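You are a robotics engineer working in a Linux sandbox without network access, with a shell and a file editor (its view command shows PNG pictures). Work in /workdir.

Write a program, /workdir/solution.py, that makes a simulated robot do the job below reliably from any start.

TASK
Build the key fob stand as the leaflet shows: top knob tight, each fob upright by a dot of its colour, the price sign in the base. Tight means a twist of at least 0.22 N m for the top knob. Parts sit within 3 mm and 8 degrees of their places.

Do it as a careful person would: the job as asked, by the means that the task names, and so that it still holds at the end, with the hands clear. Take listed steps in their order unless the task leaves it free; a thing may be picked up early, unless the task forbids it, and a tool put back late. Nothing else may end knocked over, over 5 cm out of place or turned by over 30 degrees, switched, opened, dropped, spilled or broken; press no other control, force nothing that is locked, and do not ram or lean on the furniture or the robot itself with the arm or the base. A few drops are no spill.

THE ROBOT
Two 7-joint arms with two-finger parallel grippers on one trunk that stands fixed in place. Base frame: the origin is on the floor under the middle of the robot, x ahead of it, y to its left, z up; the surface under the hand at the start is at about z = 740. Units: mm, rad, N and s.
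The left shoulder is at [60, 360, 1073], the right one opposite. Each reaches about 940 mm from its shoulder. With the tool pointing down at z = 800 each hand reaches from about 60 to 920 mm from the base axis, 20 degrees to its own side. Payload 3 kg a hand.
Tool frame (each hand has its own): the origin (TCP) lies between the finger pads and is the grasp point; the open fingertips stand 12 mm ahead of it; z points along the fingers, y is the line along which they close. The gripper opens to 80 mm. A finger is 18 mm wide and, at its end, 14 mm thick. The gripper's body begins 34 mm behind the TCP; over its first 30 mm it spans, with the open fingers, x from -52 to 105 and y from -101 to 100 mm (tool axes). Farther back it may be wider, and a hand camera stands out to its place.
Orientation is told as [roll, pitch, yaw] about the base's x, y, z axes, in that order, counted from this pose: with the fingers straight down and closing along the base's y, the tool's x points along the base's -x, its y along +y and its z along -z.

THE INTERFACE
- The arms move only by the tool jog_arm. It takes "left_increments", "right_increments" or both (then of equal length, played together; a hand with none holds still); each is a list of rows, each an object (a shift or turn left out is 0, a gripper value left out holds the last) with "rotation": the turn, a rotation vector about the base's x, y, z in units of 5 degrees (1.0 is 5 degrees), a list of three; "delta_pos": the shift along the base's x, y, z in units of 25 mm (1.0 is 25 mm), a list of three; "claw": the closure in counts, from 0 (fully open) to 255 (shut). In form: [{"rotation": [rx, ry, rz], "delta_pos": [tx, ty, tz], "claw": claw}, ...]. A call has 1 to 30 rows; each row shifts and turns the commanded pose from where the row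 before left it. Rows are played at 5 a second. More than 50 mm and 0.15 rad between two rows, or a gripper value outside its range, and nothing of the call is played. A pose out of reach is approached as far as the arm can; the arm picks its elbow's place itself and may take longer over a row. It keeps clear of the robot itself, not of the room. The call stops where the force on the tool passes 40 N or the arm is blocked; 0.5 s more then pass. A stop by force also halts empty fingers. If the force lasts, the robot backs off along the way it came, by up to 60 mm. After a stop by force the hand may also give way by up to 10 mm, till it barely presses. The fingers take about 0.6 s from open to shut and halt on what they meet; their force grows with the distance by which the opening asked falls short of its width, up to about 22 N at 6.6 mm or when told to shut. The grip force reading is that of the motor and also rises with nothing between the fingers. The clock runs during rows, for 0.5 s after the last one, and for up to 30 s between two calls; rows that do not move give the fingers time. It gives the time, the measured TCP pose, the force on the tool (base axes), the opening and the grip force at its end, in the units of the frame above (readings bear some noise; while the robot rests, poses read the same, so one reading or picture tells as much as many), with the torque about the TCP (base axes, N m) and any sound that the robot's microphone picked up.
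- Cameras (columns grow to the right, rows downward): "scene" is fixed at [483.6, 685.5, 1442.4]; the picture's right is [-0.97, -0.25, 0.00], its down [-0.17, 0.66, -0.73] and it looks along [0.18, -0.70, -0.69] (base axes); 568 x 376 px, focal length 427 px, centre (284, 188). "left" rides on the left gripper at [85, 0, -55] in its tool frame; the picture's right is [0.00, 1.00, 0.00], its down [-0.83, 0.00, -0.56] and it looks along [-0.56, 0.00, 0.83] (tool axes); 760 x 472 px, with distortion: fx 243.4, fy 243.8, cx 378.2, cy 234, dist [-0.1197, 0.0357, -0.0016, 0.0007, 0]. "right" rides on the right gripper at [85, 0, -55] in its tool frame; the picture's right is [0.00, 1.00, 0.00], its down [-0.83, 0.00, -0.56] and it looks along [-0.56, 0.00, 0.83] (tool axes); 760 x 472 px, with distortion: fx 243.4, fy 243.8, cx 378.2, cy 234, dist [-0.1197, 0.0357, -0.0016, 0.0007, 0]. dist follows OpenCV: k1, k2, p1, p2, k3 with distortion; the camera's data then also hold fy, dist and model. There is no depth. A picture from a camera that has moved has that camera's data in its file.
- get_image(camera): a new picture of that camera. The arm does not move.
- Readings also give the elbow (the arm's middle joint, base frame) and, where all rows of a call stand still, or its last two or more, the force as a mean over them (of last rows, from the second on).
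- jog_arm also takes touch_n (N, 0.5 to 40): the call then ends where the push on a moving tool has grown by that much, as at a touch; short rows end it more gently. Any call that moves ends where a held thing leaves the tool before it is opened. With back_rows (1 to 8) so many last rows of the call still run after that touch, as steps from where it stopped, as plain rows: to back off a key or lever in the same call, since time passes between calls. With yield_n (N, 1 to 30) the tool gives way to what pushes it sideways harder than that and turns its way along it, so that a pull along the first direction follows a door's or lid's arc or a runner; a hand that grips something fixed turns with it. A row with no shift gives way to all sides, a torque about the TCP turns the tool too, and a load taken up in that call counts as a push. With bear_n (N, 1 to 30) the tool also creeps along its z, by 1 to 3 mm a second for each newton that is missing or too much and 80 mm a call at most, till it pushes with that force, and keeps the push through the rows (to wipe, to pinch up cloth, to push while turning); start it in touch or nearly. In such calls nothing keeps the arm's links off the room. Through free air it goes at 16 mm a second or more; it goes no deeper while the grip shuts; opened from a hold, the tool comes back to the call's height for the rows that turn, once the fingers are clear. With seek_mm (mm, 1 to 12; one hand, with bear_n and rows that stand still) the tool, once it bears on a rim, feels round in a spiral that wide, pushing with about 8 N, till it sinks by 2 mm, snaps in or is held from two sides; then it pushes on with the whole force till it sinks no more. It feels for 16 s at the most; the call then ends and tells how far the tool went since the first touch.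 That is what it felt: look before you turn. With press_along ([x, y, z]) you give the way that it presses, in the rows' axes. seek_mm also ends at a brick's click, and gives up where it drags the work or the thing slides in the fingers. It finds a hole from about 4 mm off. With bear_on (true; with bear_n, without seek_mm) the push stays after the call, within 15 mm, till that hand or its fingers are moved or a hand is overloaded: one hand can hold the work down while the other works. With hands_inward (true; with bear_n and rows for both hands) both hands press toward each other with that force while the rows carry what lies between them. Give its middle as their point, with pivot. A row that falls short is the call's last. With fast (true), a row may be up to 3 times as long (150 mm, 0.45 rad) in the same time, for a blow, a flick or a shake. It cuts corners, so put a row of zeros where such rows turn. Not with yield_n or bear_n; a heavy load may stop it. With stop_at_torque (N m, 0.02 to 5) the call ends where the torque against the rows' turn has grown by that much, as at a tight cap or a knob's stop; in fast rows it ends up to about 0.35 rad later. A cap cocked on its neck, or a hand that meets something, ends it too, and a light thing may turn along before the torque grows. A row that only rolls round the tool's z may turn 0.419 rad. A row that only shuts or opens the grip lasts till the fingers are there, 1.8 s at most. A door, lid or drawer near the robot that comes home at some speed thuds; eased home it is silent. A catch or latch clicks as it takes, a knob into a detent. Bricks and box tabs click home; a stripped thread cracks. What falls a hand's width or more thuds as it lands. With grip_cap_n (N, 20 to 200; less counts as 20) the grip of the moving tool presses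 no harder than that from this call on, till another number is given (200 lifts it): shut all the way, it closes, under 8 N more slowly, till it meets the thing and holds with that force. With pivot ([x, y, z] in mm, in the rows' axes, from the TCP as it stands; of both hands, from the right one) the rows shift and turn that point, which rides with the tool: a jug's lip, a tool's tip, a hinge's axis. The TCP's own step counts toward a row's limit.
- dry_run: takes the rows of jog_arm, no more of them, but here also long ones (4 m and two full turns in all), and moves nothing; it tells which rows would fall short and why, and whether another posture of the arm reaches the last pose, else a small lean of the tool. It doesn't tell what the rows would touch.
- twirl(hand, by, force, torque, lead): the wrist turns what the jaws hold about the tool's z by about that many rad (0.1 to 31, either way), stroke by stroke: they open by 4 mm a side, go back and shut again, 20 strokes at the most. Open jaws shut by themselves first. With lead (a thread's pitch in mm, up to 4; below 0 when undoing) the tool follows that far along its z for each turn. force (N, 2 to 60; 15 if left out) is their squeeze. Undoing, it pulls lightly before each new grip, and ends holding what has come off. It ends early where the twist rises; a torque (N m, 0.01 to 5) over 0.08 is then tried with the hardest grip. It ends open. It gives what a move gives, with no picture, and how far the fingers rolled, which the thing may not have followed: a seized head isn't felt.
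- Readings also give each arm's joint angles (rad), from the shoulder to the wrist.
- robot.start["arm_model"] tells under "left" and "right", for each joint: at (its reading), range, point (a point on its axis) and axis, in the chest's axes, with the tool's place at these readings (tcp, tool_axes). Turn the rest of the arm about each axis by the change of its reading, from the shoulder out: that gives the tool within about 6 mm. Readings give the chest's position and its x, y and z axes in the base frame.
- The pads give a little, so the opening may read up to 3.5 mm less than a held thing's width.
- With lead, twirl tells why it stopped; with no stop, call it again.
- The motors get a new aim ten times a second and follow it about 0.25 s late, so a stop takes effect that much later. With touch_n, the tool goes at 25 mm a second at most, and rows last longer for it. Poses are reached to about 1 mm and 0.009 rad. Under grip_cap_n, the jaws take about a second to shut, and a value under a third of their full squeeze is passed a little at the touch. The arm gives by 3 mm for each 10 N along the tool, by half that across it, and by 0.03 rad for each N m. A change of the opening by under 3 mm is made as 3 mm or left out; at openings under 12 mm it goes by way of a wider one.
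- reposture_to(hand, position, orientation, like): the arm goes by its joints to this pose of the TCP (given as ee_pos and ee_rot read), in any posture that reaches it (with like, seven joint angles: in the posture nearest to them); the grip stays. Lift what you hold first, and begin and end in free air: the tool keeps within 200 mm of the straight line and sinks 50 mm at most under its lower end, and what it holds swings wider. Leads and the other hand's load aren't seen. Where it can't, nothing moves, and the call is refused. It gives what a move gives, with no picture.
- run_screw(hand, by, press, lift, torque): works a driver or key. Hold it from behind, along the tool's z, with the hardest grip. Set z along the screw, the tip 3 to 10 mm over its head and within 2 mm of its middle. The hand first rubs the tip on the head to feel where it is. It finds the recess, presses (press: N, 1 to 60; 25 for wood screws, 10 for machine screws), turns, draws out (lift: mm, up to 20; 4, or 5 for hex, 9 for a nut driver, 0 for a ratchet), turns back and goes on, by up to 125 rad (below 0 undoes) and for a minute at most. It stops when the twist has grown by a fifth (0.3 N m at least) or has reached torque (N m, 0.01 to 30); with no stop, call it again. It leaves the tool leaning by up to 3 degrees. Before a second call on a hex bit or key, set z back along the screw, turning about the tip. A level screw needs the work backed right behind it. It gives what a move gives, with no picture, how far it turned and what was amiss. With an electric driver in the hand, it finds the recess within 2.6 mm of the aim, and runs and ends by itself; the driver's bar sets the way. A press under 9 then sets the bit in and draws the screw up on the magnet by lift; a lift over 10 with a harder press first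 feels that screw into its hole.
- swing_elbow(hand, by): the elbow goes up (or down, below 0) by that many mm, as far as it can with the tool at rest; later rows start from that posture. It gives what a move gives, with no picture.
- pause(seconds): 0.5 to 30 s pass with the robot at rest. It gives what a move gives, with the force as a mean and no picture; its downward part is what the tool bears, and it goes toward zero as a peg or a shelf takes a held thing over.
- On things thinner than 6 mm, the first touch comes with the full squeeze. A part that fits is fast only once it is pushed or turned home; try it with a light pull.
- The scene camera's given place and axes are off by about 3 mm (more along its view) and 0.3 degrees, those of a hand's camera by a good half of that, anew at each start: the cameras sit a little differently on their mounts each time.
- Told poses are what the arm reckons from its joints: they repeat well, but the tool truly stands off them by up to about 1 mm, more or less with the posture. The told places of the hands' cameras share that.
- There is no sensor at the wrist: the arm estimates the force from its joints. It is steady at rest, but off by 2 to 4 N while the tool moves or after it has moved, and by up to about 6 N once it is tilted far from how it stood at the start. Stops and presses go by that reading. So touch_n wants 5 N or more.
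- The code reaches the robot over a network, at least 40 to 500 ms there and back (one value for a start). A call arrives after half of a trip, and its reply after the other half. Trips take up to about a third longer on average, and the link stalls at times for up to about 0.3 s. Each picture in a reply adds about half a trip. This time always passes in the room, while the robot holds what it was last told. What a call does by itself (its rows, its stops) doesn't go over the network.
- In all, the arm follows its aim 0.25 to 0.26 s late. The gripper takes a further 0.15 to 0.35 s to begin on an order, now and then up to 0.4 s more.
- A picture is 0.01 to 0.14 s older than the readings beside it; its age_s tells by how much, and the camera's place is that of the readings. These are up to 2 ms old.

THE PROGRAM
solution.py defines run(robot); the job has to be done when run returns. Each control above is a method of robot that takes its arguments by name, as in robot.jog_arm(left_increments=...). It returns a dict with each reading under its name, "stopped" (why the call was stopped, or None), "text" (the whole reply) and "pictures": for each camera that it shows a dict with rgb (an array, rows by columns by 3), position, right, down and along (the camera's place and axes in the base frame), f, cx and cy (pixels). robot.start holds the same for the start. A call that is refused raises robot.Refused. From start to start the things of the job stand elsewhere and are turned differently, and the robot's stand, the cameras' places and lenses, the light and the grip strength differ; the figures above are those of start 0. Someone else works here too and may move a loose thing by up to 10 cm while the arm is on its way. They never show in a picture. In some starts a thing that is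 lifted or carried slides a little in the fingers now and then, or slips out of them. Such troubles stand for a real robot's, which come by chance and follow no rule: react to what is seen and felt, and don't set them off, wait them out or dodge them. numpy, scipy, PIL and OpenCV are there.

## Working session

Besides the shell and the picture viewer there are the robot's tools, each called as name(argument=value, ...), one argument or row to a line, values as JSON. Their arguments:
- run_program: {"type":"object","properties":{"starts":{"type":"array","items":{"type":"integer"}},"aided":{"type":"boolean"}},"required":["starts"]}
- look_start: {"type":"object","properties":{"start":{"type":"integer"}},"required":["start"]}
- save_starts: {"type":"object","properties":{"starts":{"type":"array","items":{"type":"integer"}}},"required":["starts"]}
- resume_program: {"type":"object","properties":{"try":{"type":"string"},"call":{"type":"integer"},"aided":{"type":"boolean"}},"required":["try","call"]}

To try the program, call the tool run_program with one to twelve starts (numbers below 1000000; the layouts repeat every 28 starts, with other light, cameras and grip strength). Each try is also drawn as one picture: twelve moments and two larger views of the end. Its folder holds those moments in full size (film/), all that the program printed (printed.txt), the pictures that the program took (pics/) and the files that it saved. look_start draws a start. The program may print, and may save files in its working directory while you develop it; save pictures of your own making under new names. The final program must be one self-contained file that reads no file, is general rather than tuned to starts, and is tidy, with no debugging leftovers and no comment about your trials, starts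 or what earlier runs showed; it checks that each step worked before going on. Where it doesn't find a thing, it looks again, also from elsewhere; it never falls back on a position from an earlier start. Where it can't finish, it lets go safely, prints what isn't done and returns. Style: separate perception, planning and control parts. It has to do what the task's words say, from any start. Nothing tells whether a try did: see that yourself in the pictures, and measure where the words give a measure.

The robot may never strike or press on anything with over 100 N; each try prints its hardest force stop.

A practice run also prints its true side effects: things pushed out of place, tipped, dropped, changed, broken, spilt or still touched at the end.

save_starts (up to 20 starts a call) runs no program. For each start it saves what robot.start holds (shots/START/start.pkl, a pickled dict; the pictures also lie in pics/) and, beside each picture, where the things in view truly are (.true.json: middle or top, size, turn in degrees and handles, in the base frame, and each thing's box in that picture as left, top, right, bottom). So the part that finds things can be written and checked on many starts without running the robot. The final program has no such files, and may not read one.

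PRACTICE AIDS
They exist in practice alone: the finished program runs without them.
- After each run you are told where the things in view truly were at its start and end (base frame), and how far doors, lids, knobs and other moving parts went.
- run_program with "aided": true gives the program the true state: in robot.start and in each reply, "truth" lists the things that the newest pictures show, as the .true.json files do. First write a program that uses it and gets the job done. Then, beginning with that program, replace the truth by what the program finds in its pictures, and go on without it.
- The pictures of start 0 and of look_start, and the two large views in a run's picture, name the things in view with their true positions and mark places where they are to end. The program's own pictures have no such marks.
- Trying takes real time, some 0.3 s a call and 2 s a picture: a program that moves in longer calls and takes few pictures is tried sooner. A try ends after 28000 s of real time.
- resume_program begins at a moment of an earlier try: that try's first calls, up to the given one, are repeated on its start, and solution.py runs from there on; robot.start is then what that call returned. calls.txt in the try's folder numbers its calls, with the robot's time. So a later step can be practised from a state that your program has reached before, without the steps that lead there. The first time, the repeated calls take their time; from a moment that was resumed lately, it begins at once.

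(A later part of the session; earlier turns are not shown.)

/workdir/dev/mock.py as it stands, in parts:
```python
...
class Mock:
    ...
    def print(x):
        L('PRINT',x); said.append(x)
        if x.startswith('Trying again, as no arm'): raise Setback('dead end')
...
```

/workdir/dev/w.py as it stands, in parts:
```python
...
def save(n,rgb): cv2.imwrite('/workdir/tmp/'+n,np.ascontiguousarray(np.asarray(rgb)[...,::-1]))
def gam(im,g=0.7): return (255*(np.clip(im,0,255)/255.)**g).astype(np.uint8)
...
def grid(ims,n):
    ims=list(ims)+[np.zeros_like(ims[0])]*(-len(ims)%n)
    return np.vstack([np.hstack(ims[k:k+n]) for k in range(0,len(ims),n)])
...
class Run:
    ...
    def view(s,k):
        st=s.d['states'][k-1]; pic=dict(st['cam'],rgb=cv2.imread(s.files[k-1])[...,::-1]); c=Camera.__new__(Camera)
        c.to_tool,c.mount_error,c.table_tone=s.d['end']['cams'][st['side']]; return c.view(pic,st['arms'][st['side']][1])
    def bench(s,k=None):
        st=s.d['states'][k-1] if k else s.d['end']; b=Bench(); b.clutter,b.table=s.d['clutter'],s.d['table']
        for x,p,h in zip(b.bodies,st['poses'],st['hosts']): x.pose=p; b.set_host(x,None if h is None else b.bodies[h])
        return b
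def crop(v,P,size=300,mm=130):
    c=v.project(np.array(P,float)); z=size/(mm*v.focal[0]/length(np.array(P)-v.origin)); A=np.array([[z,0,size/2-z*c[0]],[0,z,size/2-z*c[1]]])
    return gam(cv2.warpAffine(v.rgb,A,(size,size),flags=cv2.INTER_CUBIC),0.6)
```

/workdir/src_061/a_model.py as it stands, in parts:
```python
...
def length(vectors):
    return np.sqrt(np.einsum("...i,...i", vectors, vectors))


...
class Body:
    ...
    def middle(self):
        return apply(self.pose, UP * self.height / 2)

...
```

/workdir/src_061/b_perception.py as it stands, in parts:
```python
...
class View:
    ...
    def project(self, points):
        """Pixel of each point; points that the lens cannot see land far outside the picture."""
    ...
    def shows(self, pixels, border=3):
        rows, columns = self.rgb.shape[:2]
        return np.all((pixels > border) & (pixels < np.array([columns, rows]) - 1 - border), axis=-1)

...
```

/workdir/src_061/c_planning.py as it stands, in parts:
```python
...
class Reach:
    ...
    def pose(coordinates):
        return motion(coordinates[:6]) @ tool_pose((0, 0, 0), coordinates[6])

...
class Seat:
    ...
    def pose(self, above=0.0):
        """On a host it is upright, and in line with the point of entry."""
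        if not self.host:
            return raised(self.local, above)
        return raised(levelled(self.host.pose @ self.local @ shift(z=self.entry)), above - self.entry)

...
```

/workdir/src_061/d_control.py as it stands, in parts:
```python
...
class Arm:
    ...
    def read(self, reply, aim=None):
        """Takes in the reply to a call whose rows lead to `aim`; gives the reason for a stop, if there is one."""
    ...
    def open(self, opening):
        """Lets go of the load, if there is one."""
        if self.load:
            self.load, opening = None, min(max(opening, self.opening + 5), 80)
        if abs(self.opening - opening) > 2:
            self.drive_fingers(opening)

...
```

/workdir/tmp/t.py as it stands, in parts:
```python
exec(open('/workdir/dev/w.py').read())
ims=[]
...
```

```bash
cd /workdir && sed -n 315,540p src/c_planning.py
```

```text
        slants = [turn("z", 68 * side) if part.flat else turn("y", 20 * side) for side in (0, -1, 1)]
        for heading, slant in itertools.product(range(0, 360, 20), slants):
            attitude = turn("z", heading) @ turn("y", 90) @ slant @ shift(z=-part.height / 2)
            lowest = apply(attitude @ inverse(part.pose), part.surface(4))[:, 2].min()
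            attitudes.append((raised(attitude, -lowest), slant is slants[0]))
    return attitudes


def stack_seat(bench, part):
    foot = BASE_THICKNESS + sum(below.height for below in bench.stack[:bench.stack.index(part)])
    if part is bench.knob:
        return Seat(bench.base, shift(z=foot + KNOB_THREAD), STUD_TOP - foot - KNOB_THREAD)
    return Seat(bench.base, shift(z=foot), POST_TOP - foot, slides=True)


def all_seats(bench):
    """The seats for each kind of part."""
    seats = {part.name: [stack_seat(bench, part)] for part in bench.stack}
    for colour, (tier, distance, _, first) in FOB_PLACES.items():
        slot = shift(distance, 0, DISC_THICKNESS - SLOT_DEPTH)
        seats[f"{colour} fob"] = [Seat(bench.named(tier), turn("z", angle) @ slot, SLOT_DEPTH)
                                  for angle in range(first, 360, 90)]
    return seats | {"sign": [Seat(bench.base, SIGN_SLOT, SLOT_DEPTH)]}


class Planner:
    """Chooses arms, grips, ways and places from what is known of the bench."""

    def __init__(self, bench, shoulders):
        self.bench = bench
        self.reach = {side: Reach(shoulder) for side, shoulder in shoulders.items()}
        self.failures = []

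    def terrain(self, without=None):
        return Terrain(self.bench.besides(without), self.bench.clutter)

    def avoid(self, side, pose):
        self.failures.append((side, pose, self.bench.base.pose))

    def wariness(self, side, poses):
        """The cost of poses like those that have failed with the stand where it is now; none gets a third try."""
        def alike(first, second):
            return ((length(first[..., :3, 3] - second[:3, 3]) < 15)
                    & ((first[..., :3, :3] * second[:3, :3]).sum((-1, -2)) > 1 + 2 * np.cos(np.radians(10))))

        count = sum(alike(poses, pose) for one, pose, stand in self.failures
                    if one == side and alike(stand, self.bench.base.pose))
        return np.where(count > 1, np.inf, WARINESS * count)

    def rate(self, poses, opening, terrain, rise=40.0, slant=0.4):
        """For each arm, the cost of working at each pose and above it; infinite where it cannot."""
        costs = {side: np.full(poses.shape[:-2], np.inf) for side in self.reach}
        usable = (poses[..., 2, 2] < -0.4) & (np.abs(poses[..., 2, 1]) < slant)
        if not usable.any():
            return costs
        poses = poses[usable]
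        hand = placed(poses, hand_points(opening, 8))
        crowding = sum(np.clip((terrain.depth(hand, margin) + 4) / 12, 0, 1) * weight
                       for margin, weight in ((4, 4.0), (12, 1.5), (25, 0.7)))
        crowding[terrain.depth(hand, 0, False) >= 0] = np.inf
        in_table = TABLE_Z - hand[..., 2].min(1)
        close = np.isfinite(crowding) & (terrain.depth(hand, 4, False) > np.maximum(in_table + 0.1, -4))
        overlap = terrain.depth(placed(poses[close], hand_points(opening, 2.5)), 0, False)
        crowding[close] += np.where(overlap < 0, excess(overlap, -3, 2), np.inf)
        for side, reach in self.reach.items():
            strain, limb = reach.posture(poses)
            nearest = terrain.depth(limb, LIMB_RADIUS, False)
            squeeze = (np.where(nearest > -LIMB_RADIUS, np.inf, excess(nearest, -85, 15))
                       + 2.0 * (terrain.depth(limb, 80) > -65) + 1.0 * (terrain.depth(limb, 115) > -65))
            strain = np.maximum(strain, reach.posture(raised(poses, rise))[0])
            costs[side][usable] = crowding + squeeze + strain + self.wariness(side, poses)
        return costs

    def rate_seats(self, part, hold, seats, terrain):
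        """For each arm, seat and twin, the cost of letting go there; and how far the part then has to slide."""
        poses = np.array([seat.pose() for seat in seats])[:, None] @ twins(part) @ hold.pose
        drops = np.zeros(poses.shape[:2])
        for index, seat in enumerate(seats):
            if seat.slides:
                hand = placed(poses[index], hand_points(hold.opening, 6))
                drops[index] = np.maximum(terrain.depth(hand, 4, False) + 6, 0)
        poses[..., 2, 3] += drops
        engaged = drops <= np.array([[max(seat.entry - 15, 0)] for seat in seats])
        falls = np.where(engaged, excess(drops, 40, 75) * part.delicacy, np.inf)
        return {side: costs + falls for side, costs in self.rate(poses, hold.opening, terrain, 60).items()}, drops

    def transfers(self, part, seats):
        """The ways to take the part to one of the seats, the best first."""
        terrain, turns, found = self.terrain(part), twins(part), []
        for hold in holds_for(part):
            grips = turns @ hold.pose
            picks = self.rate(part.pose @ grips, hold.opening, terrain) if hold.final or not seats[0].host else {}
            if not np.isfinite(list(picks.values())).any():
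                continue
            places, drops = self.rate_seats(part, hold, seats, terrain)
            for side, (index, seat) in itertools.product(picks, enumerate(seats)):
                swings = bearing((seat.pose() @ grips)[:, :3, 1]) - bearing((part.pose @ grips)[:, None, :3, 1])
                costs = picks[side][:, None] + places[side][index] + hold.cost + seat.cost + np.abs(wrap(swings)) / 400
                pick, place = divmod(np.argmin(costs), len(turns))
                if np.isfinite(costs[pick, place]):
                    found.append(Transfer(costs[pick, place], side, part, replace(hold, pose=grips[pick]), seat,
                                          turns[place] @ inverse(turns[pick]), drops[index, place]))
        return sorted(found, key=lambda transfer: transfer.cost)

    def prospects(self, part, poses, seats):
        """The cost of taking the part from each pose to a seat; one out of reach can be brought into reach."""
        terrain, least = self.terrain(part), np.full(len(poses), np.inf)
        for hold in (hold for hold in holds_for(part) if hold.final):
            places, _ = self.rate_seats(part, hold, seats, terrain)
            grips = np.array(poses)[:, None] @ twins(part) @ hold.pose
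            for side, picks in self.rate(grips, hold.opening, terrain).items():
                least = np.minimum(least, picks.min(1) + hold.cost + min(places[side].min(), STAND_MOVE_COST))
        return least

    def pick_cost(self, part):
        """The cost of taking the part up in any way at all."""
        terrain = self.terrain(part)
        rated = [self.rate(part.pose @ twins(part) @ hold.pose, hold.opening, terrain) for hold in holds_for(part)]
        return min(costs[side].min() for costs in rated for side in costs)

    def outlook(self, part, seats):
        """Like the prospect from where the part is, but finite as long as it can be taken up or pulled."""
        cost = self.prospects(part, [part.pose], seats)[0]
        if cost == np.inf:
            cost = 3 * STAND_MOVE_COST + self.pick_cost(part)
        if cost == np.inf:
            strokes = self.strokes(part, np.ones(2), self.terrain(part))
            cost = DEAD_END_COST + min((stroke[0] for stroke in strokes), default=np.inf)
        return cost

    def relays(self, part, seats):
        """Ways to set the part down on the table so that it is easier to take on from there, the best first."""
        if part.flat and not part.tipped:
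            return []
        stops = self.table_seats(part, resting_attitudes(part, part.tipped))
        now, *prospects = self.prospects(part, [part.pose] + [stop.pose() for stop in stops], seats)
        for stop, prospect in zip(stops, prospects):
            stop.cost = prospect if stop.steady else DEAD_END_COST / 2
        stops = sorted((stop for stop in stops if stop.cost < now - 3), key=lambda stop: stop.cost)
        batches = filter(None, (stops[:12], stops[12::3], stops[13::3], stops[14::3]))
        return next(filter(None, (self.transfers(part, batch) for batch in batches)), [])

    def tippings(self, tier, terrain):
        """For each arm, the ways in which it can tip a tier where it lies, each after its cost."""
        tippings = [Tipping(tier, heading, finger) for heading in range(0, 360, 20) for finger in (-1, 1)]
        ways = np.array([one.low_way() + one.steep_way()[2::2] for one in tippings])
        ends = np.array([one.tier_pose(0, 25)[:2, 3] for one in tippings])
        free = self.free_spots(ends, terrain, tier.radius, -tier.radius / 2)
        return {side: [(cost, one) for cost, one, room in zip(costs.max(1), tippings, free) if room and cost < np.inf]
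                for side, costs in self.rate(ways, 80, terrain, 20, 0.85).items()}

    def turnovers(self, tier):
        """Ways to right a tier, the best first: cost, arm, and how to tip it up and down."""
        found = [(first + second - abs(wrap(up.heading - down.heading)) / 200, side, up, down)
                 for side, rated in self.tippings(tier, self.terrain(tier)).items()
                 for (first, up), (second, down) in itertools.product(rated, rated) if up.finger != down.finger]
        return sorted(found, key=lambda way: way[0])

    def letdowns(self, tier):
        """Ways to take a leaning tier by its rim and let it down on a free spot, the best first."""
        terrain, spins, found = self.terrain(tier), np.array([turn("z", angle) for angle in range(0, 360, 5)]), []
        picks = {}
        for finger, side in itertools.product((-1, 1), self.reach):
            grips = tier.pose @ Tipping(tier, 0, finger).deep_hold(spins).pose
            costs = np.max([self.rate(grips, opening, terrain, slant=0.7)[side] for opening in (20, 50, 80)], 0)
            off_balance = 25 * grips[:, 2, 0] ** 2
            picks[finger, side] = min(zip(costs + off_balance, spins), key=lambda one: one[0])
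        for seat in self.table_seats(tier, [(np.eye(4), True)]):
            for side, rated in self.tippings(replace(tier, pose=seat.pose()), terrain).items():
                for cost, down in rated:
                    pick, spin = picks[down.finger, side]
                    found.append(Transfer(cost + pick, side, tier, down.deep_hold(spin), down.seat(), inverse(spin)))
        return sorted((transfer for transfer in found if transfer.cost < np.inf), key=lambda transfer: transfer.cost)

    def pulls(self, part, terrain):
        """Offsets by which a lying part can slide to a free spot, the handiest first."""
        pulls = np.array([np.outer(range(20, 200, 10), turn("z", heading)[:3, 0]) for heading in range(0, 360, 10)])
        pulls = pulls[np.minimum.accumulate(terrain.depth(pulls[:, :, None] + shell(part), 3) < 4, 1)]
        pulls = pulls[terrain.depth((pulls[:, None] + shell(part)) * (1, 1, 0), 6) <= TABLE_Z, :2]
        pulls = pulls[self.free_spots(part.middle[:2] + pulls, terrain, 0, -35 if part.flat else 20)]
        spots = part.middle[:2] + pulls
        costs = np.min([length(spots - reach.shoulder[:2]) for reach in self.reach.values()], 0) + 0.7 * length(pulls)
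        for room, inset in ((32, -35), (45, -35), (45, 10)):
            costs -= 100 * self.free_spots(spots, terrain, room, inset)
        return thinned(pulls, costs, 16)

    def strokes(self, part, pull, terrain):
        """Ways to press on a part and pull it: cost, arm, hold and offset. There may be room for only a share."""
        surface, (normal, centre) = part.surface(4), part.face
        off_centre = (np.median(part.solids[0].half) - 10) * (not part.overturned)
        point = centre + off_centre * np.cross(normal, np.cross(np.r_[unit(pull), 0], normal))
        point[2] = surface[length(surface[:, :2] - point[:2]) < 16, 2].max()
        presses = np.array([tool_pose(point + (tip_depth(pitch) + TIP_CLEARANCE) * UP, yaw, pitch)
                            for yaw in range(0, 360, 15) for pitch in (0, -20, 20, -30, 35, 45)])
        for share in (1, 0.6, 0.3):
            for side, costs in self.rate(np.array([presses, shift(*share * pull) @ presses]), 0, terrain).items():
                cost, press = min(zip(costs.max(0), presses), key=lambda one: one[0])
                if np.isfinite(cost):
                    hold = Hold(inverse(part.pose) @ press, 0, shallow=True, room=0)
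                    yield cost + length(pull) / 100 + 10 * (1 - share), side, hold, share * pull

    def drags(self, part, seats):
        """Strokes that leave a part easier to take, the best first. A flat part on its edge is just pulled over."""
        def ease():
            return (self.turnovers(part) + [(np.inf,)])[0][0] if part.overturned else self.outlook(part, seats)

        start, normal, terrain, found = part.pose, part.face[0], self.terrain(part), []
        on_edge, in_slot = abs(normal[2]) < 0.7, self.bench.host_of(part) and not part.tipped
        if not (part.flat and not in_slot or "tier" in part.name and not on_edge):
            return []
        now, level = ease(), raised(righted(part, start, [part.solids[0].half.argmin()]), part.height)
        for pull in np.outer((-25, 25), unit(normal[:2])) if on_edge else self.pulls(part, terrain):
            part.move_to(self.bench.resting(part, shift(*pull) @ level, np.inf)[0])
            then = ease()
            part.move_to(start)
            if then < now or on_edge:
                then = min(then, 2 * DEAD_END_COST)
                found += [(cost + then, *way) for cost, *way in self.strokes(part, pull, terrain)]
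        return [way[1:] for way in sorted(found, key=lambda way: way[0])]

    def way_back(self, transfer):
        """The transfer that puts the part back where it is now, unless it has tipped over."""
        part, host = transfer.part, self.bench.host_of(transfer.part)
        seat = Seat(host, inverse(host.pose) @ part.pose, self.lift(part) - 6) if host else Seat(None, part.pose)
        return None if part.tipped else replace(transfer, seat=seat, twin=np.eye(4), drop=0.0)
```

```bash
cd /workdir && W=170 dev/lg 061_start219 541 556 all; cat > tmp/a.py <<'E'
exec(open('/workdir/dev/w.py').read())
R=Run('061_start219'); ims=[]
for k in (69,71,72,75,76,77,78,79,80,86,87,88):
    b=R.bench(k); v=R.view(k)
    im=crop(v,b.base.pose[:3,3]+(-30,0,70),320,260).copy(); cv2.putText(im,str(k),(5,20),0,0.7,(255,255,0),2); ims.append(im)
save('a.png',grid(ims,4))
E
python3 tmp/a.py
```

```text
541 > shift_stand left H([-0.7 -0.7 219.] z[0. 0. -1.] w36+14) [694. 302.9 740. 0. 0. -92.3]
542 jog l 14 [662.1 73.9 985.3] [0.2 -0.3 -70.3] F [1.5 0.8 -0.3] Tz 0.16 w 79.8 
543 jog l 1 [662.1 74. 985.1] [0.2 -0.3 -70.3] F [1.8 1.2 0.1] Tz 0.15 w 49.8 
544 pic 76 left
544 fit refine base pic 76 [663.8 73.2 739. -0.1 0.2 -92.] d [-0.28 0.24 0.07 0.21 0.1 0.29] sup 0.79 pres 0.98
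545 jog l 1 [662.4 73.8 985.3] [0.1 0.2 -70.2] F [1.4 1.8 0.3] Tz 0.24 w 49.8 
546 jog l 6 {t9} [662.9 73.5 958.6] [0.1 0.2 -70.3] F [1.4 -0.3 0.] Tz 0.11 w 49.8 
546 = feel [663.1 73.9 958. 0. 0. -70.1] -> 0.64
547 jog l 1 [663.3 73.8 958.9] [0.1 0.2 -70.3] F [2.3 0.2 -0.9] Tz 0.06 w 34.7 
548 jog l 5 [663.3 74.1 972.8] [0. 0. -70.3] F [2. 0.1 -9.7] Tz 0.23 w 34.6 
549 jog l 27 {t6.0} [692.8 305.7 973.4] [-0.1 -0.1 -70.3] F [1.5 -0.6 -12.] Tz 0.21 w 34.6 
550 jog l 6 {t14} [693. 304.9 959.] [0.3 0.3 -70.4] F [2.2 -1.8 -3.2] Tz 0.39 w 34.6 
550 = feel [692.8 305.7 955.4 -0.1 -0.1 -70.3] -> 3.60
551 jog l 1 [692.8 305.2 959.2] [0.2 0.3 -70.4] F [2.1 0.1 -1.3] Tz 0.35 w 49.4 
552 jog l 5 [692.4 304.7 982.6] [-0.3 -0.3 -70.4] F [1.2 -0.5 -0.7] Tz 0.06 w 49.4 
553 jog l 4 [693.3 305. 987.] [0.5 0.3 -70.4] F [1.7 -0.5 -0.7] Tz 0.29 w 49.4 
554 jog l 17 [584.4 314.5 967.9] [0. 0. -4.9] F [2.4 -0.2 -0.3] Tz 0.21 w 49.4 
555 pic 77 left
555 fit refine base pic 77 [693.6 304. 739.3 0 0 -92.4] d [-0.81 -1.28 -0.66 -0.01 0.02 -0.11] sup 0.83 pres 0.90
555 = choose -> None
```

View /workdir/tmp/a.png

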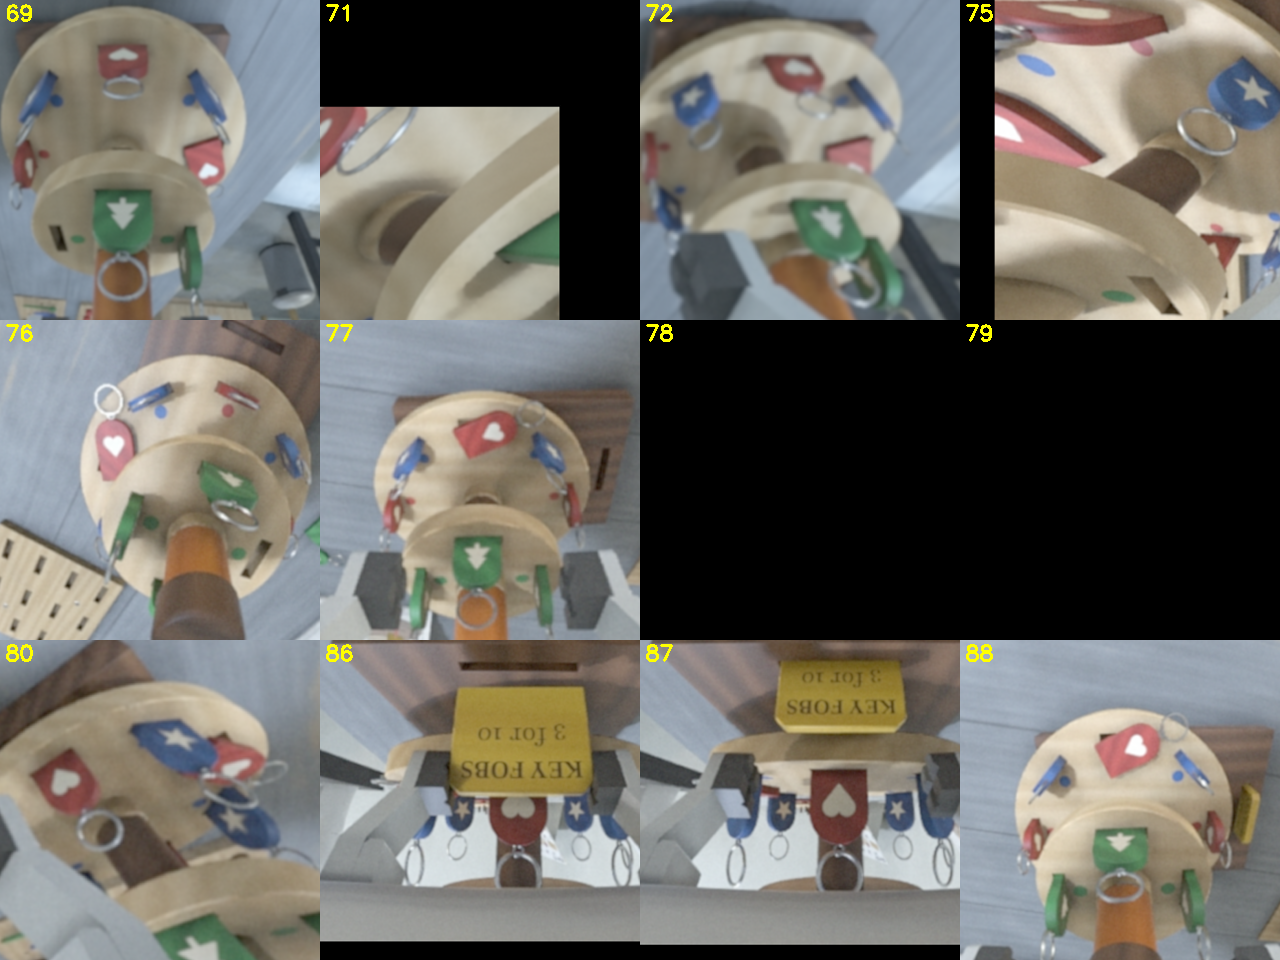

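```bash
cd /workdir && cat > tmp/a.py <<'E'
exec(open('/workdir/dev/w.py').read())
R=Run('061_start219'); ims=[]
b=R.bench(77); idx=[i for i,x in enumerate(b.bodies) if x.name=='red fob' and length(x.pose[:2,3]-(617,308))<10][0]; print(idx)
for k in range(33,70):
    b=R.bench(k); v=R.view(k); f=b.bodies[idx]
    if f.pose[2,3]<770 or not v.shows(v.project(f.middle[None])).all(): continue
    im=crop(v,f.middle,200,150).copy(); cv2.putText(im,str(k),(5,20),0,0.7,(255,255,0),2); ims.append(im)
save('a.png',grid(ims,6))
E
python3 tmp/a.py; grep -n "def missing" -B32 -A32 src/b_perception.py
```

```text
9
540-        for body in [*self.fobs, self.sign]:
541-            heights[length(top.grid - body.pose[:2, 3]) < 135] = 0
542-        self.clutter = [(top.grid[contour[:, 0, 1], contour[:, 0, 0]], TABLE_Z + height)
543-                        for height in np.unique(heights[heights > 0])
544-                        for contour in cv2.findContours(np.uint8(heights >= height), cv2.RETR_EXTERNAL,
545-                                                        cv2.CHAIN_APPROX_SIMPLE)[0]]
546-
547-    def refine(self, body, views):
548-        """Measures a body that is about where it is thought to be; tells whether it is there."""
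549-        spread = LYING if body.tipped else FINE if self.host_of(body) else ROUGH
550-        if spread is ROUGH:
551-            body.move_to(levelled(body.pose))
552-        pose, support = fit(body, views, self.bodies, spread)
553-        if support >= SUPPORTED:
554-            body.move_to(pose)
555-        return support >= SUPPORTED
556-
557-    def sits(self, part, view):
558-        """Whether a part is seen where it is thought to be; by its colour, if its edges do not show there."""
559-        pose, support = fit(part, [view], self.bodies, (1, 1, 3, 1, 1, 2))
560-        if not support or part.reversible and support < SUPPORTED:
561-            return (presence(part, [view], self.bodies) or 0) > 0.6
562-        offset, spin = step_between(part.pose, pose)
563-        return support >= SUPPORTED and length(offset) < 5.5 and length(spin) < 7
564-
565-    def found_at(self, part, pose, views):
566-        """Puts the part at this pose if the colours alone bear that out, and tells whether they do."""
567-        found = (presence(replace(part, pose=pose), views, self.besides(part)) or 0) > 0.7
568-        if found:
569-            part.move_to(pose)
570-        return found
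571-
572:    def missing(self, view):
573-        """The parts, loose or in the stand's slots, that the picture shows to be gone from their places."""
574-        parts = [part for part in self.parts if not self.host_of(part) or part.flat and part in self.base.family()]
575-        shares = {part: presence(part, [view], self.bodies, 0.3) for part in parts}
576-        return [part for part, share in shares.items() if share is not None and share < 0.1]
577-
578-    def grip_seen(self, part, view, grip):
579-        """The grip as the picture shows it, or None where a flat part has swung too far to be made out."""
580-        frame = levelled(view.hand.pose)
581-        pose, support = fit(part, [view], self.bodies, (0.3, 0.3, 3, 0.3, 0.3, 0.3), frame)
582-        swung, swung_support = fit(part, [view], self.bodies, (2, 0.3, 3, 0.3, 5, 0.5), frame)
583-        if swung_support > support + 0.15:
584-            pose, support = swung, swung_support
585-        offset, spin = step_between(part.pose, pose)
586-        if support >= SUPPORTED and (part.flat or max(length(offset), length(spin)) > 2.5):
587-            return inverse(pose) @ view.hand.pose
588-        return None if part.flat else grip
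589-
590-    def search(self, body, views, around, radius):
591-        """Looks for a body around a point; tells whether it is found."""
592-        area = np.clip(np.repeat(around[:2], 2) + np.array([-1, 1, -1, 1]) * radius,
593-                       np.repeat(WORK_AREA[::2], 2), np.repeat(WORK_AREA[1::2], 2))
594-        sightings = [] if body.flat else TopView(views, area).sightings(body, standing(body), self.besides(body))
595-        if body in self.parts:
596-            sightings = self.hunt(body, views, area, [pose for _, pose in sightings[:2]])
597-        score, pose = max(sightings + [(0, None)], key=lambda sighting: sighting[0])
598-        if score < SIGHTED:
599-            return False
600-        if body in self.parts:
601-            pose, host = self.resting(body, righted(body, pose), 0)
602-            self.set_host(body, host)
603-        body.move_to(pose)
604-        return True
```

View /workdir/tmp/a.png

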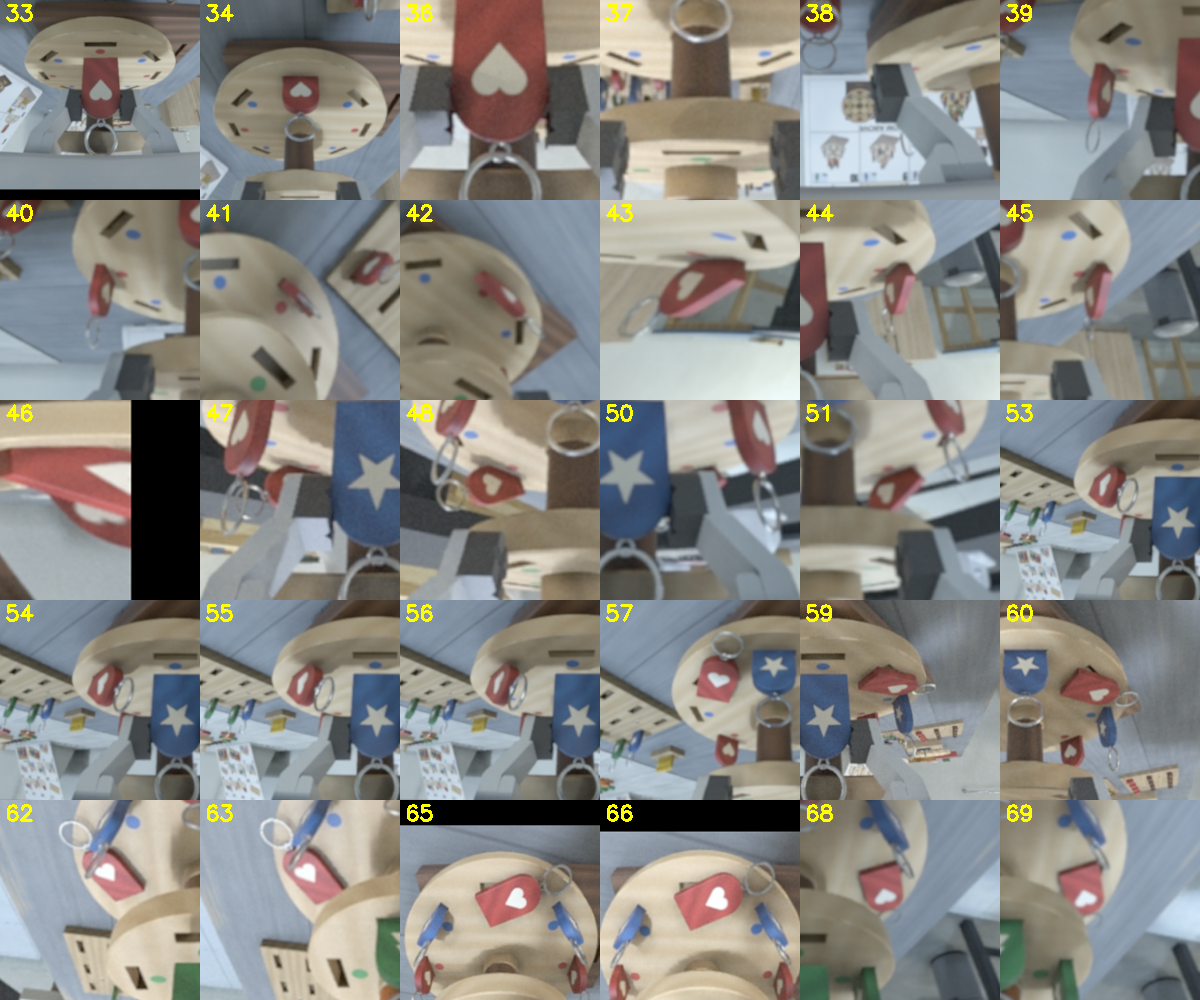

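```bash
cd /workdir && W=190 dev/lg 061_start219 263 283 all; grep -n "def make_hand" -A32 src/a_model.py; grep -n "def make_fob" -A16 src/a_model.py; grep -n "def presence" -A28 src/b_perception.py
```

```text
263 pic 45 right
263 fit sits red fob pic 45 [662.3 -3.2 785.6 0.2 -0.3 -94.] d [-0.05 0.7 -1.52 -0.3 -0.18 -0.16] sup 0.91 pres 0.90
265 jog r 26 [390. -540.6 1080.4] [0.3 -0.1 0.3] F [1. -0.8 0.2] Tz -0.12 w 41.9 
266 rep r 0 [389.7 -540.3 1080.] [-0.1 0.2 -0.2] F [-0.5 -1.3 0.6] Tz -0.20 w 41.9 
268 = choose -> T(left blue fob c9.9 pick[470.7 -141.3 782. 0 -24.1 -14.7] place[724.6 122. 826.1 0. -24. -138.8] drop0)
269 jog l 21 [470.9 -140.8 832.7] [0.1 -24. -14.7] F [0.2 0.8 -0.9] Tz 0.12 w 41.9 
270 pic 46 left
270 fit refine rack pic 46 [530.4 -156.9 739.7 0 0 -15.] d [1.6 -0.44 0.65 -0.03 -0.01 -0.3] sup 0.83 pres 0.92
270 fit refine blue fob pic 46 [472.6 -141.5 743.3 0 0 -14.9] d [0.17 -0.03 -0.4 0 0. 0.04] sup 0.81 pres 0.88
271 jog l 1 [472.5 -141.3 833.] [0.1 -24. -15.2] F [0.8 0.1 -0.2] Tz 0.18 w 41.9 
272 jog l 11 {t9} [472.7 -141.4 782.6] [0.1 -24. -15.2] F [0. 0.8 -1.8] Tz 0.26 w 41.9 
272 = feel [472.6 -141.5 782.3 0 -24. -14.9] -> 0.29
273 jog l 1 [472.8 -141.2 782.5] [0.1 -24. -15.2] F [-0.1 0.7 -1.9] Tz 0.27 w 26.9 
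274 jog l 6 [473.2 -141.2 798.5] [0.1 -24. -15.2] F [1. -0.2 -1.3] Tz 0.34 w 26.9 
275 jog l 30 [779.4 202.4 816.1] [-3.6 -17.2 -114.2] F [2.8 -1.3 -0.5] Tz 0.06 w 26.9 
276 jog l 5 [724.5 121.5 853.5] [0. -24.1 -138.9] F [0.9 -0.6 -0.4] Tz 0.15 w 26.9 
277 pic 47 left
277 fit refine base pic 47 [667.9 72. 739.1 0.2 0.2 -93.9] d [-0.01 -0.06 -0.08 0.18 -0.16 0.04] sup 0.74 pres 0.93
277 fit refine large tier pic 47 [667.4 71.6 783. 0. 0.2 -93.6] d [0.01 -0.05 -0.02 0 0 0.2] sup 0.74 pres 0.94
277 fit grip_seen blue fob pic 47 [724.5 121.6 814.3 -0.1 -0.1 -138.9] d [0.1 0.03 0.12 0.09 -0.04 0.02] sup 0.89 pres 
277 fit grip_seen blue fob pic 47 [724.6 121.6 814.4 -0.1 0 -138.8] d [0.16 0.03 0.14 0.09 -0.08 0.05] sup 0.89 pres 
278 jog l 1 [724.9 121.8 853.2] [0. -24. -138.8] F [1.5 -1.3 0.2] Tz 0.11 w 26.9 
279 jog l 11 {t6.0} [724.2 121.5 825.9] [0.1 -23.6 -138.4] F [1.6 -0.7 0.4] Tz 0.14 w 26.9 STOP 11  touch
280 jog l 1 [724.3 121.4 828.1] [0.1 -23.6 -138.4] F [1.4 -0.8 0.3] Tz 0.08 w 26.9 
281 jog l 2 {t6.0} [724.8 121.1 826.] [0.1 -23.6 -138.9] F [2.1 0.6 -1.2] Tz 0.23 w 26.9 STOP 2  touch
281 = feel [724.6 121.9 822.6 0.2 -23.8 -138.7] -> 3.36
282 jog l 1 [724.8 121.2 826.] [0.1 -23.6 -138.9] F [2.1 0.7 -1.5] Tz 0.26 w 41.9 
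283 jog l 8 [724.4 121.8 896.4] [0.1 -23.6 -138.9] F [2.1 0.4 -1.7] Tz 0.06 w 41.9 
321:def make_hand(opening, pose=np.eye(4)):
322-    """The gripper with its camera and the arm's last link, in the tool frame."""
323-    gap = opening / 2
324-    solids = [box(None, 42, 206, (-100, -34)),
325-              box(None, (-52, -21), 36, (-80, -46)),
326-              box(None, (77, 113), 28, (-83, -49)),
327-              box(None, (21, 55), 28, (-100, -80)),
328-              box(None, (55, 80), 28, (-92, -68)),
329-              cylinder(None, 92, (-260, -105)),
330-              box(None, 70, (0, 100), (-165, -120)),
331-              box(None, 40, (-100, 0), (-125, -100))]
332-    for side in (-1, 1):
333-        solids.append(box(None, 18, (side * gap, side * (gap + 14)), (-10, 12)))
334-        solids.append(box(None, 21, (side * (gap + 3), side * (gap + 27)), (-34, -10)))
335-    return Body("hand", solids, pose=pose)
336-
337-
338-def make_pads(opening, pose):
339-    """The camera's side of the dark finger pads; their uneven faces and their roots are masked."""
340-    gap, solids = opening / 2, []
341-    for side in (-1, 1):
342-        solids.append(box("pad", (0, 8.75), (side * (gap + 0.5), side * (gap + 9.4)), (-7, 9.5)))
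343-        solids.append(box(None, 19, (side * (gap - 1), side * (gap + 1.5)), (-8, 10)))
344-        solids.append(box(None, 19, (side * (gap - 1), side * (gap + 14)), (-10, -4)))
345-    return Body("pads", solids, pose=pose)
346-
347-
348-class Scene:
349-    """The solids of some bodies where they stand now, for casting rays and taking distances."""
350-
351-    def __init__(self, bodies):
352-        self.solids = [solid for body in bodies for solid in body.solids]
353-        frames = np.array([body.pose @ solid.frame for body in bodies for solid in body.solids])
288:def make_fob(colour):
289-    """Like the sign, it faces along x. It has a ring on top and an emblem on each face."""
290-    return Body(f"{colour} fob", [
291-        box(colour, 7, 28, (0, 32)),
292-        cylinder(colour, 28, 7, shift(z=32) @ UPRIGHT_DISC),
293-        cylinder(None, 21, 2.5, shift(z=57.5) @ UPRIGHT_DISC),
294-        *(cylinder(None, 15, mark(face), shift(z=28) @ UPRIGHT_DISC) for face in (-3.5, 3.5)),
295-    ], 68, symmetry=180, grip_width=28, grip_height=39)
296-
297-
298-def make_rack():
299-    rack = Body("rack", [box("beech", 156, 180, (0, RACK_THICKNESS))], RACK_THICKNESS)
300-    for (column, colour), row in itertools.product(enumerate(FOB_PLACES), range(4)):
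301-        fob = make_fob(colour)
302-        fob.pose = shift(40 * row - 60, 62 - 62 * column, RACK_FLOOR)
303-        rack.riders.append(fob)
304-    return rack
466:def presence(body, views, others, least=0.0):
467-    """From 0 to 1: do the colours bear out that the body is there? None unless that share of it is in sight."""
468-    others = [other for other in others if other is not body]
469-    points, with_it, without_it = body.surface(max(body.solids[0].half) / 7), [], []
470-    for view in views:
471-        pixels, rays = view.project(points), unit(points - view.origin)
472-        scenes = Scene(others + [view.hand, body]), Scene(others + [view.hand])
473-        there, gone = (scene.colours[scene.cast(view.origin, rays)[1]] for scene in scenes)
474-        telling = view.shows(pixels) & (there != gone) & (gone != UNKNOWN) & ~np.isin(there, [UNKNOWN, *HOLLOW])
475-        columns, rows = np.round(pixels[telling]).astype(int).T
476-        with_it.extend(view.colour_odds[there[telling], rows, columns])
477-        without_it.extend(view.colour_odds[gone[telling], rows, columns])
478-    in_sight = len(with_it) >= max(12, least * len(points))
479-    return float(np.mean(np.array(with_it) > np.maximum(without_it, 0.2))) if in_sight else None
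480-
481-
482-def outline(points):
483-    return cv2.convexHull(np.float32(points[:, :2]))[:, 0]
484-
485-
486-class Bench:
487-    """What is known of the things on the table."""
488-
489-    def __init__(self):
490-        self.base, self.rack, self.holder = make_base(), make_rack(), make_holder()
491-        self.stack = [make_sleeve("short sleeve", "walnut", 20), make_tier("large tier", 190),
492-                      make_sleeve("long sleeve", "walnut", 54), make_tier("small tier", 112),
493-                      make_sleeve("orange sleeve", "orange", 44), make_knob()]
494-        self.knob, self.fobs, self.sign = self.stack[-1], list(self.rack.riders), self.holder.riders[0]
```

```bash
cd /workdir && cat > tmp/a.py <<'E'
exec(open('/workdir/dev/w.py').read())
R=Run('061_start219')
save('a.png',np.vstack([gam(R.view(46).rgb),gam(R.view(47).rgb)]))
E
python3 tmp/a.py; ls runs/061_start219; ls runs/061_start219/film; sed -n 262,278p runs/061_start219/calls.txt | cut -c1-200
```

```text
calls.txt
film
film.png
log.txt
pics
printed.txt
solution.py
states.pkl
00_0s.png
01_54s.png
02_112s.png
03_166s.png
04_267s.png
05_552s.png
06_853s.png
07_1110s.png
08_1378s.png
09_1626s.png
10_2007s.png
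11_2408s.png
262 689.5 s jog_arm
263 689.9 s get_image
264 691.8 s dry_run
265 697.8 s jog_arm
266 703.2 s reposture_to
267 703.6 s dry_run
268 703.9 s dry_run
269 709.0 s jog_arm
270 709.3 s get_image
271 710.6 s jog_arm
272 713.7 s jog_arm
273 716.8 s jog_arm
274 718.8 s jog_arm
275 725.6 s jog_arm
276 727.5 s jog_arm
277 727.8 s get_image
278 729.2 s jog_arm
```

View /workdir/tmp/a.png

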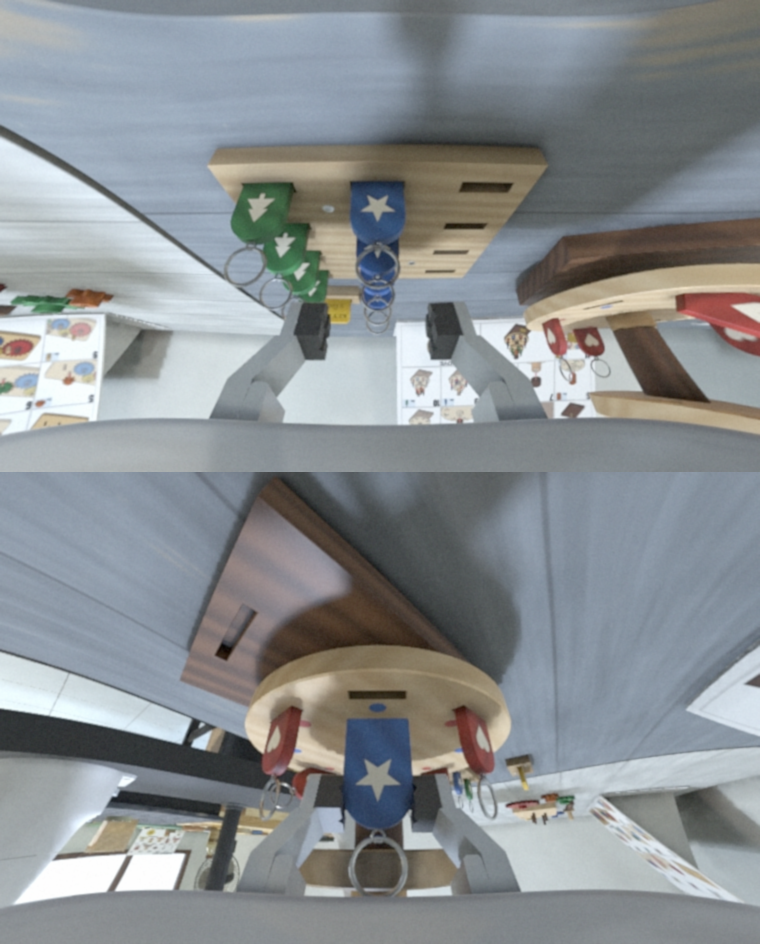

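```bash
cd /workdir && sed -n 348,385p src/a_model.py; cat dev/trace.py | head -120
```

```text
class Scene:
    """The solids of some bodies where they stand now, for casting rays and taking distances."""

    def __init__(self, bodies):
        self.solids = [solid for body in bodies for solid in body.solids]
        frames = np.array([body.pose @ solid.frame for body in bodies for solid in body.solids])
        self.axes, self.centres = frames[:, :3, :3], frames[:, :3, 3]
        self.half = np.array([solid.half for solid in self.solids])
        self.round = np.array([solid.round for solid in self.solids])
        self.colours = np.array([solid.colour for solid in self.solids] + [TABLE])

    def cast(self, origin, directions):
        """Depth and index of the solid that each ray meets first; -1 stands for the table behind."""
        toward = self.centres - origin
        near = (toward @ directions.T) ** 2 > (length(toward) ** 2 - length(self.half) ** 2)[:, None]
        solid, ray = np.nonzero(near)
        start = np.einsum("sji,sj->si", self.axes, -toward)[solid]
        heading = np.einsum("kji,kj->ki", self.axes[solid], directions[ray]) + 1e-12
        half, round = self.half[solid], self.round[solid]
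        middle, spread = -start / heading, half / np.abs(heading)
        speed = (heading[round, :2] ** 2).sum(1)
        closest = -(start[round, :2] * heading[round, :2]).sum(1) / speed
        chord = closest ** 2 - ((start[round, :2] ** 2).sum(1) - half[round, 0] ** 2) / speed
        middle[round, :2] = closest[:, None]
        spread[round, :2] = (np.sign(chord) * np.sqrt(np.abs(chord)))[:, None]
        entry, leave = (middle - spread).max(1), (middle + spread).min(1)
        hits = np.flatnonzero((entry > 0) & (entry < leave))
        hits = hits[np.argsort(-entry[hits])]
        depth, first = np.full(len(directions), np.inf), np.full(len(directions), -1)
        depth[ray[hits]], first[ray[hits]] = entry[hits], solid[hits]
        return depth, first

    def covers(self, point, margin=5.0):
        local = np.einsum("sji,sj->si", self.axes, point - self.centres)
        local[self.round, :2] = length(local[self.round, :2])[:, None]
        return bool((np.abs(local) < self.half + margin).all(1).any())




# ---- dev tracing ----
import builtins, pickle, time, traceback, sys, warnings
warnings.filterwarnings("ignore", "Gimbal")
np.set_printoptions(precision=1, suppress=True, linewidth=250)
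_log = open('log.txt', 'w'); _T0 = time.time(); _S = dict(t=0, n=0, job=None, depth=0, pics=0)
def L(*a): builtins.print('%4d %5.0f' % (_S['n'], _S['t']), ' ' * _S['depth'], *a, file=_log, flush=True)
def print(*a): L('PRINT', *a); builtins.print('[%d]' % _S['n'], *[str(x).replace('Trying again, as the ', '')[:110] for x in a])
def _p(T): return np.r_[T[:3, 3], Rotation.from_matrix(T[:3, :3]).as_euler('xyz', degrees=True)]
def _f(x):
    if isinstance(x, np.ndarray): return str(_p(x @ TOOL_DOWN if x[2, 2] < -0.3 else x)) if x.shape == (4, 4) else str(x)
    if isinstance(x, Body): return x.name
    if isinstance(x, Hold): return 'H(%s z%s w%.0f+%.0f%s)' % (x.pose[:3, 3], x.pose[:3, 2], x.width, x.room, ' shallow' * bool(x.shallow))
    if isinstance(x, Arm): return x.side
    if isinstance(x, Transfer): return 'T(%s %s c%.1f pick%s place%s drop%.0f)' % (x.side, x.part.name, x.cost, _f(x.pick_pose()), _f(x.place_pose()), x.drop) + _f(x.hold) * x.part.tipped + ' relay' * (not x.seat.host)
    if isinstance(x, (list, tuple)): return '[' + ','.join(_f(y) for y in x[:3]) + (',..%d]' % len(x) if len(x) > 3 else ']')
    if isinstance(x, (float, np.floating)): return '%.2f' % x
    if isinstance(x, (str, int, bool, np.bool_, np.integer, type(None))): return str(x)
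    return type(x).__name__
def _wrap(cls, name, enter=True):
    f = getattr(cls, name, None)
    if f is None: return
    def g(self, *a, **k):
        if enter: L('>', name, *[_f(x) for x in a][:0 if name == 'choose' else 9])
        _S['depth'] += 1
        try: r = f(self, *a, **k)
        finally: _S['depth'] -= 1
        if not enter: L('=', name, *[_f(x) for x in a][:0 if name == 'choose' else 1], '->', _f(r))
        return r
    setattr(cls, name, g)
for _n in 'survey tighten_knob find shift_stand finish inspect'.split(): _wrap(Job, _n)
_wrap(Job, 'choose', False)
for _n in 'feel run_down wring'.split(): _wrap(Arm, _n, False)
for _n in 'survey'.split(): _wrap(Bench, _n, False)
for _n in 'better_spot stand_goal'.split(): _wrap(Planner, _n, False)
_search = Bench.search
def _search2(self, body, views, *a):
    r = _search(self, body, views, *a); L('search', body.name, 'pic', _S['pics'], len(views), r, body.middle, 'z', np.round(body.pose[:3, 2], 2).tolist(), 'xz %.2f' % body.pose[2, 0], _f(self.host_of(body))); return r
Bench.search = _search2
_fit = fit
def fit(body, views, others, spread, frame=None):
    pose, support = _fit(body, views, others, spread, frame)
    who = sys._getframe(1).f_code.co_name
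    if who not in ('sightings', 'sighting', 'calibrate'):
        o, s = step_between(body.pose, pose)
        if frame is not None: o, s = o @ frame[:3, :3], s @ frame[:3, :3]
        L('fit', who, body.name, 'pic', _S['pics'], _p(pose), 'd', np.array2string(np.r_[o, s], precision=2), 'sup %.2f' % support,
          'pres', _f(presence(body, views, others)) if who != 'grip_seen' else '')
    return pose, support
def _state():
    j = _S['job']; b = j.bench
    return dict(poses=[x.pose for x in b.bodies], hosts=[b.bodies.index(b.host_of(x)) if b.host_of(x) else None for x in b.bodies],
                cams={s: (a.camera.to_tool, a.camera.mount_error, a.camera.table_tone) for s, a in j.arms.items()},
                arms={s: (a.pose, a.opening, b.bodies.index(a.load) if a.load else None, a.grip) for s, a in j.arms.items()},
                todo=[b.bodies.index(x) for x in j.to_place], tight=j.knob_tight, n=_S['n'], pic=_S['pics'])
_init = Job.__init__
def _init2(self, robot): _S['job'] = self; _init(self, robot)
Job.__init__ = _init2
_states = []
class _Spy:
    def __init__(s, r): s._r = r; s.start = r.start; s.Refused = r.Refused
    def __getattr__(s, name):
        def call(**k):
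            try: d = getattr(s._r, name)(**k)
            except s.Refused as e: L('REFUSED', name, e); raise
            _S['n'] += 1; _S['t'] = d.get('t', _S['t'])
            side = k.get('hand') or k.get('camera') or ('left' if 'left_increments' in k else 'right')
            if name == 'get_image':
                _S['pics'] += 1; st = _state(); st['side'] = side
                st['cam'] = {a: b for a, b in d['pictures'][side].items() if a != 'rgb'}; _states.append(st); L('pic', _S['pics'], side)
            elif name == 'dry_run':
                if 'fall short' in d['text'] or _S['n'] < 40: L('dry', len(k[side + '_increments']), d['text'][:250])
            else:
                g = lambda key: np.array(d[side + '_' + key])
                L(name[:3], side[0], len(k.get(side + '_increments', ())), {a: b for a, b in k.items() if 'incr' not in a and a not in ('hand', 'position', 'orientation', 'like')} or '', g('ee_pos'), np.degrees(g('ee_rot')),
                  'F', g('contact_force'), 'Tz %.2f' % g('wrist_torque')[2], 'w', g('width'), 'q', np.array2string(g('joint angles'), precision=3), (d['stopped'] or '')[:110], d.get('heard', ''),
                  [l for l in d['text'].split('\n') if not l.startswith(('left', 'right', 'chest', 't:'))] if name == 'twirl' else '')
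                if d.get('heard'): _S.setdefault('heard', []).append((_S['n'], str(d['heard'])[:25]))
            return d
        return call
_run = run
def run(robot):
    try: _run(_Spy(robot))
    except Exception: L(traceback.format_exc()); builtins.print(traceback.format_exc()[-700:])
    finally:
        b = _S['job'].bench
        pickle.dump(dict(states=_states, clutter=b.clutter, table=b.table, end=_state()), open('states.pkl', 'wb'))
        builtins.print('calls', _S['n'], 'pics', _S['pics'], 'sim', _S['t'], 'real %.0f' % (time.time() - _T0), 'heard', [n for n, _ in _S.get('heard', [])])
```

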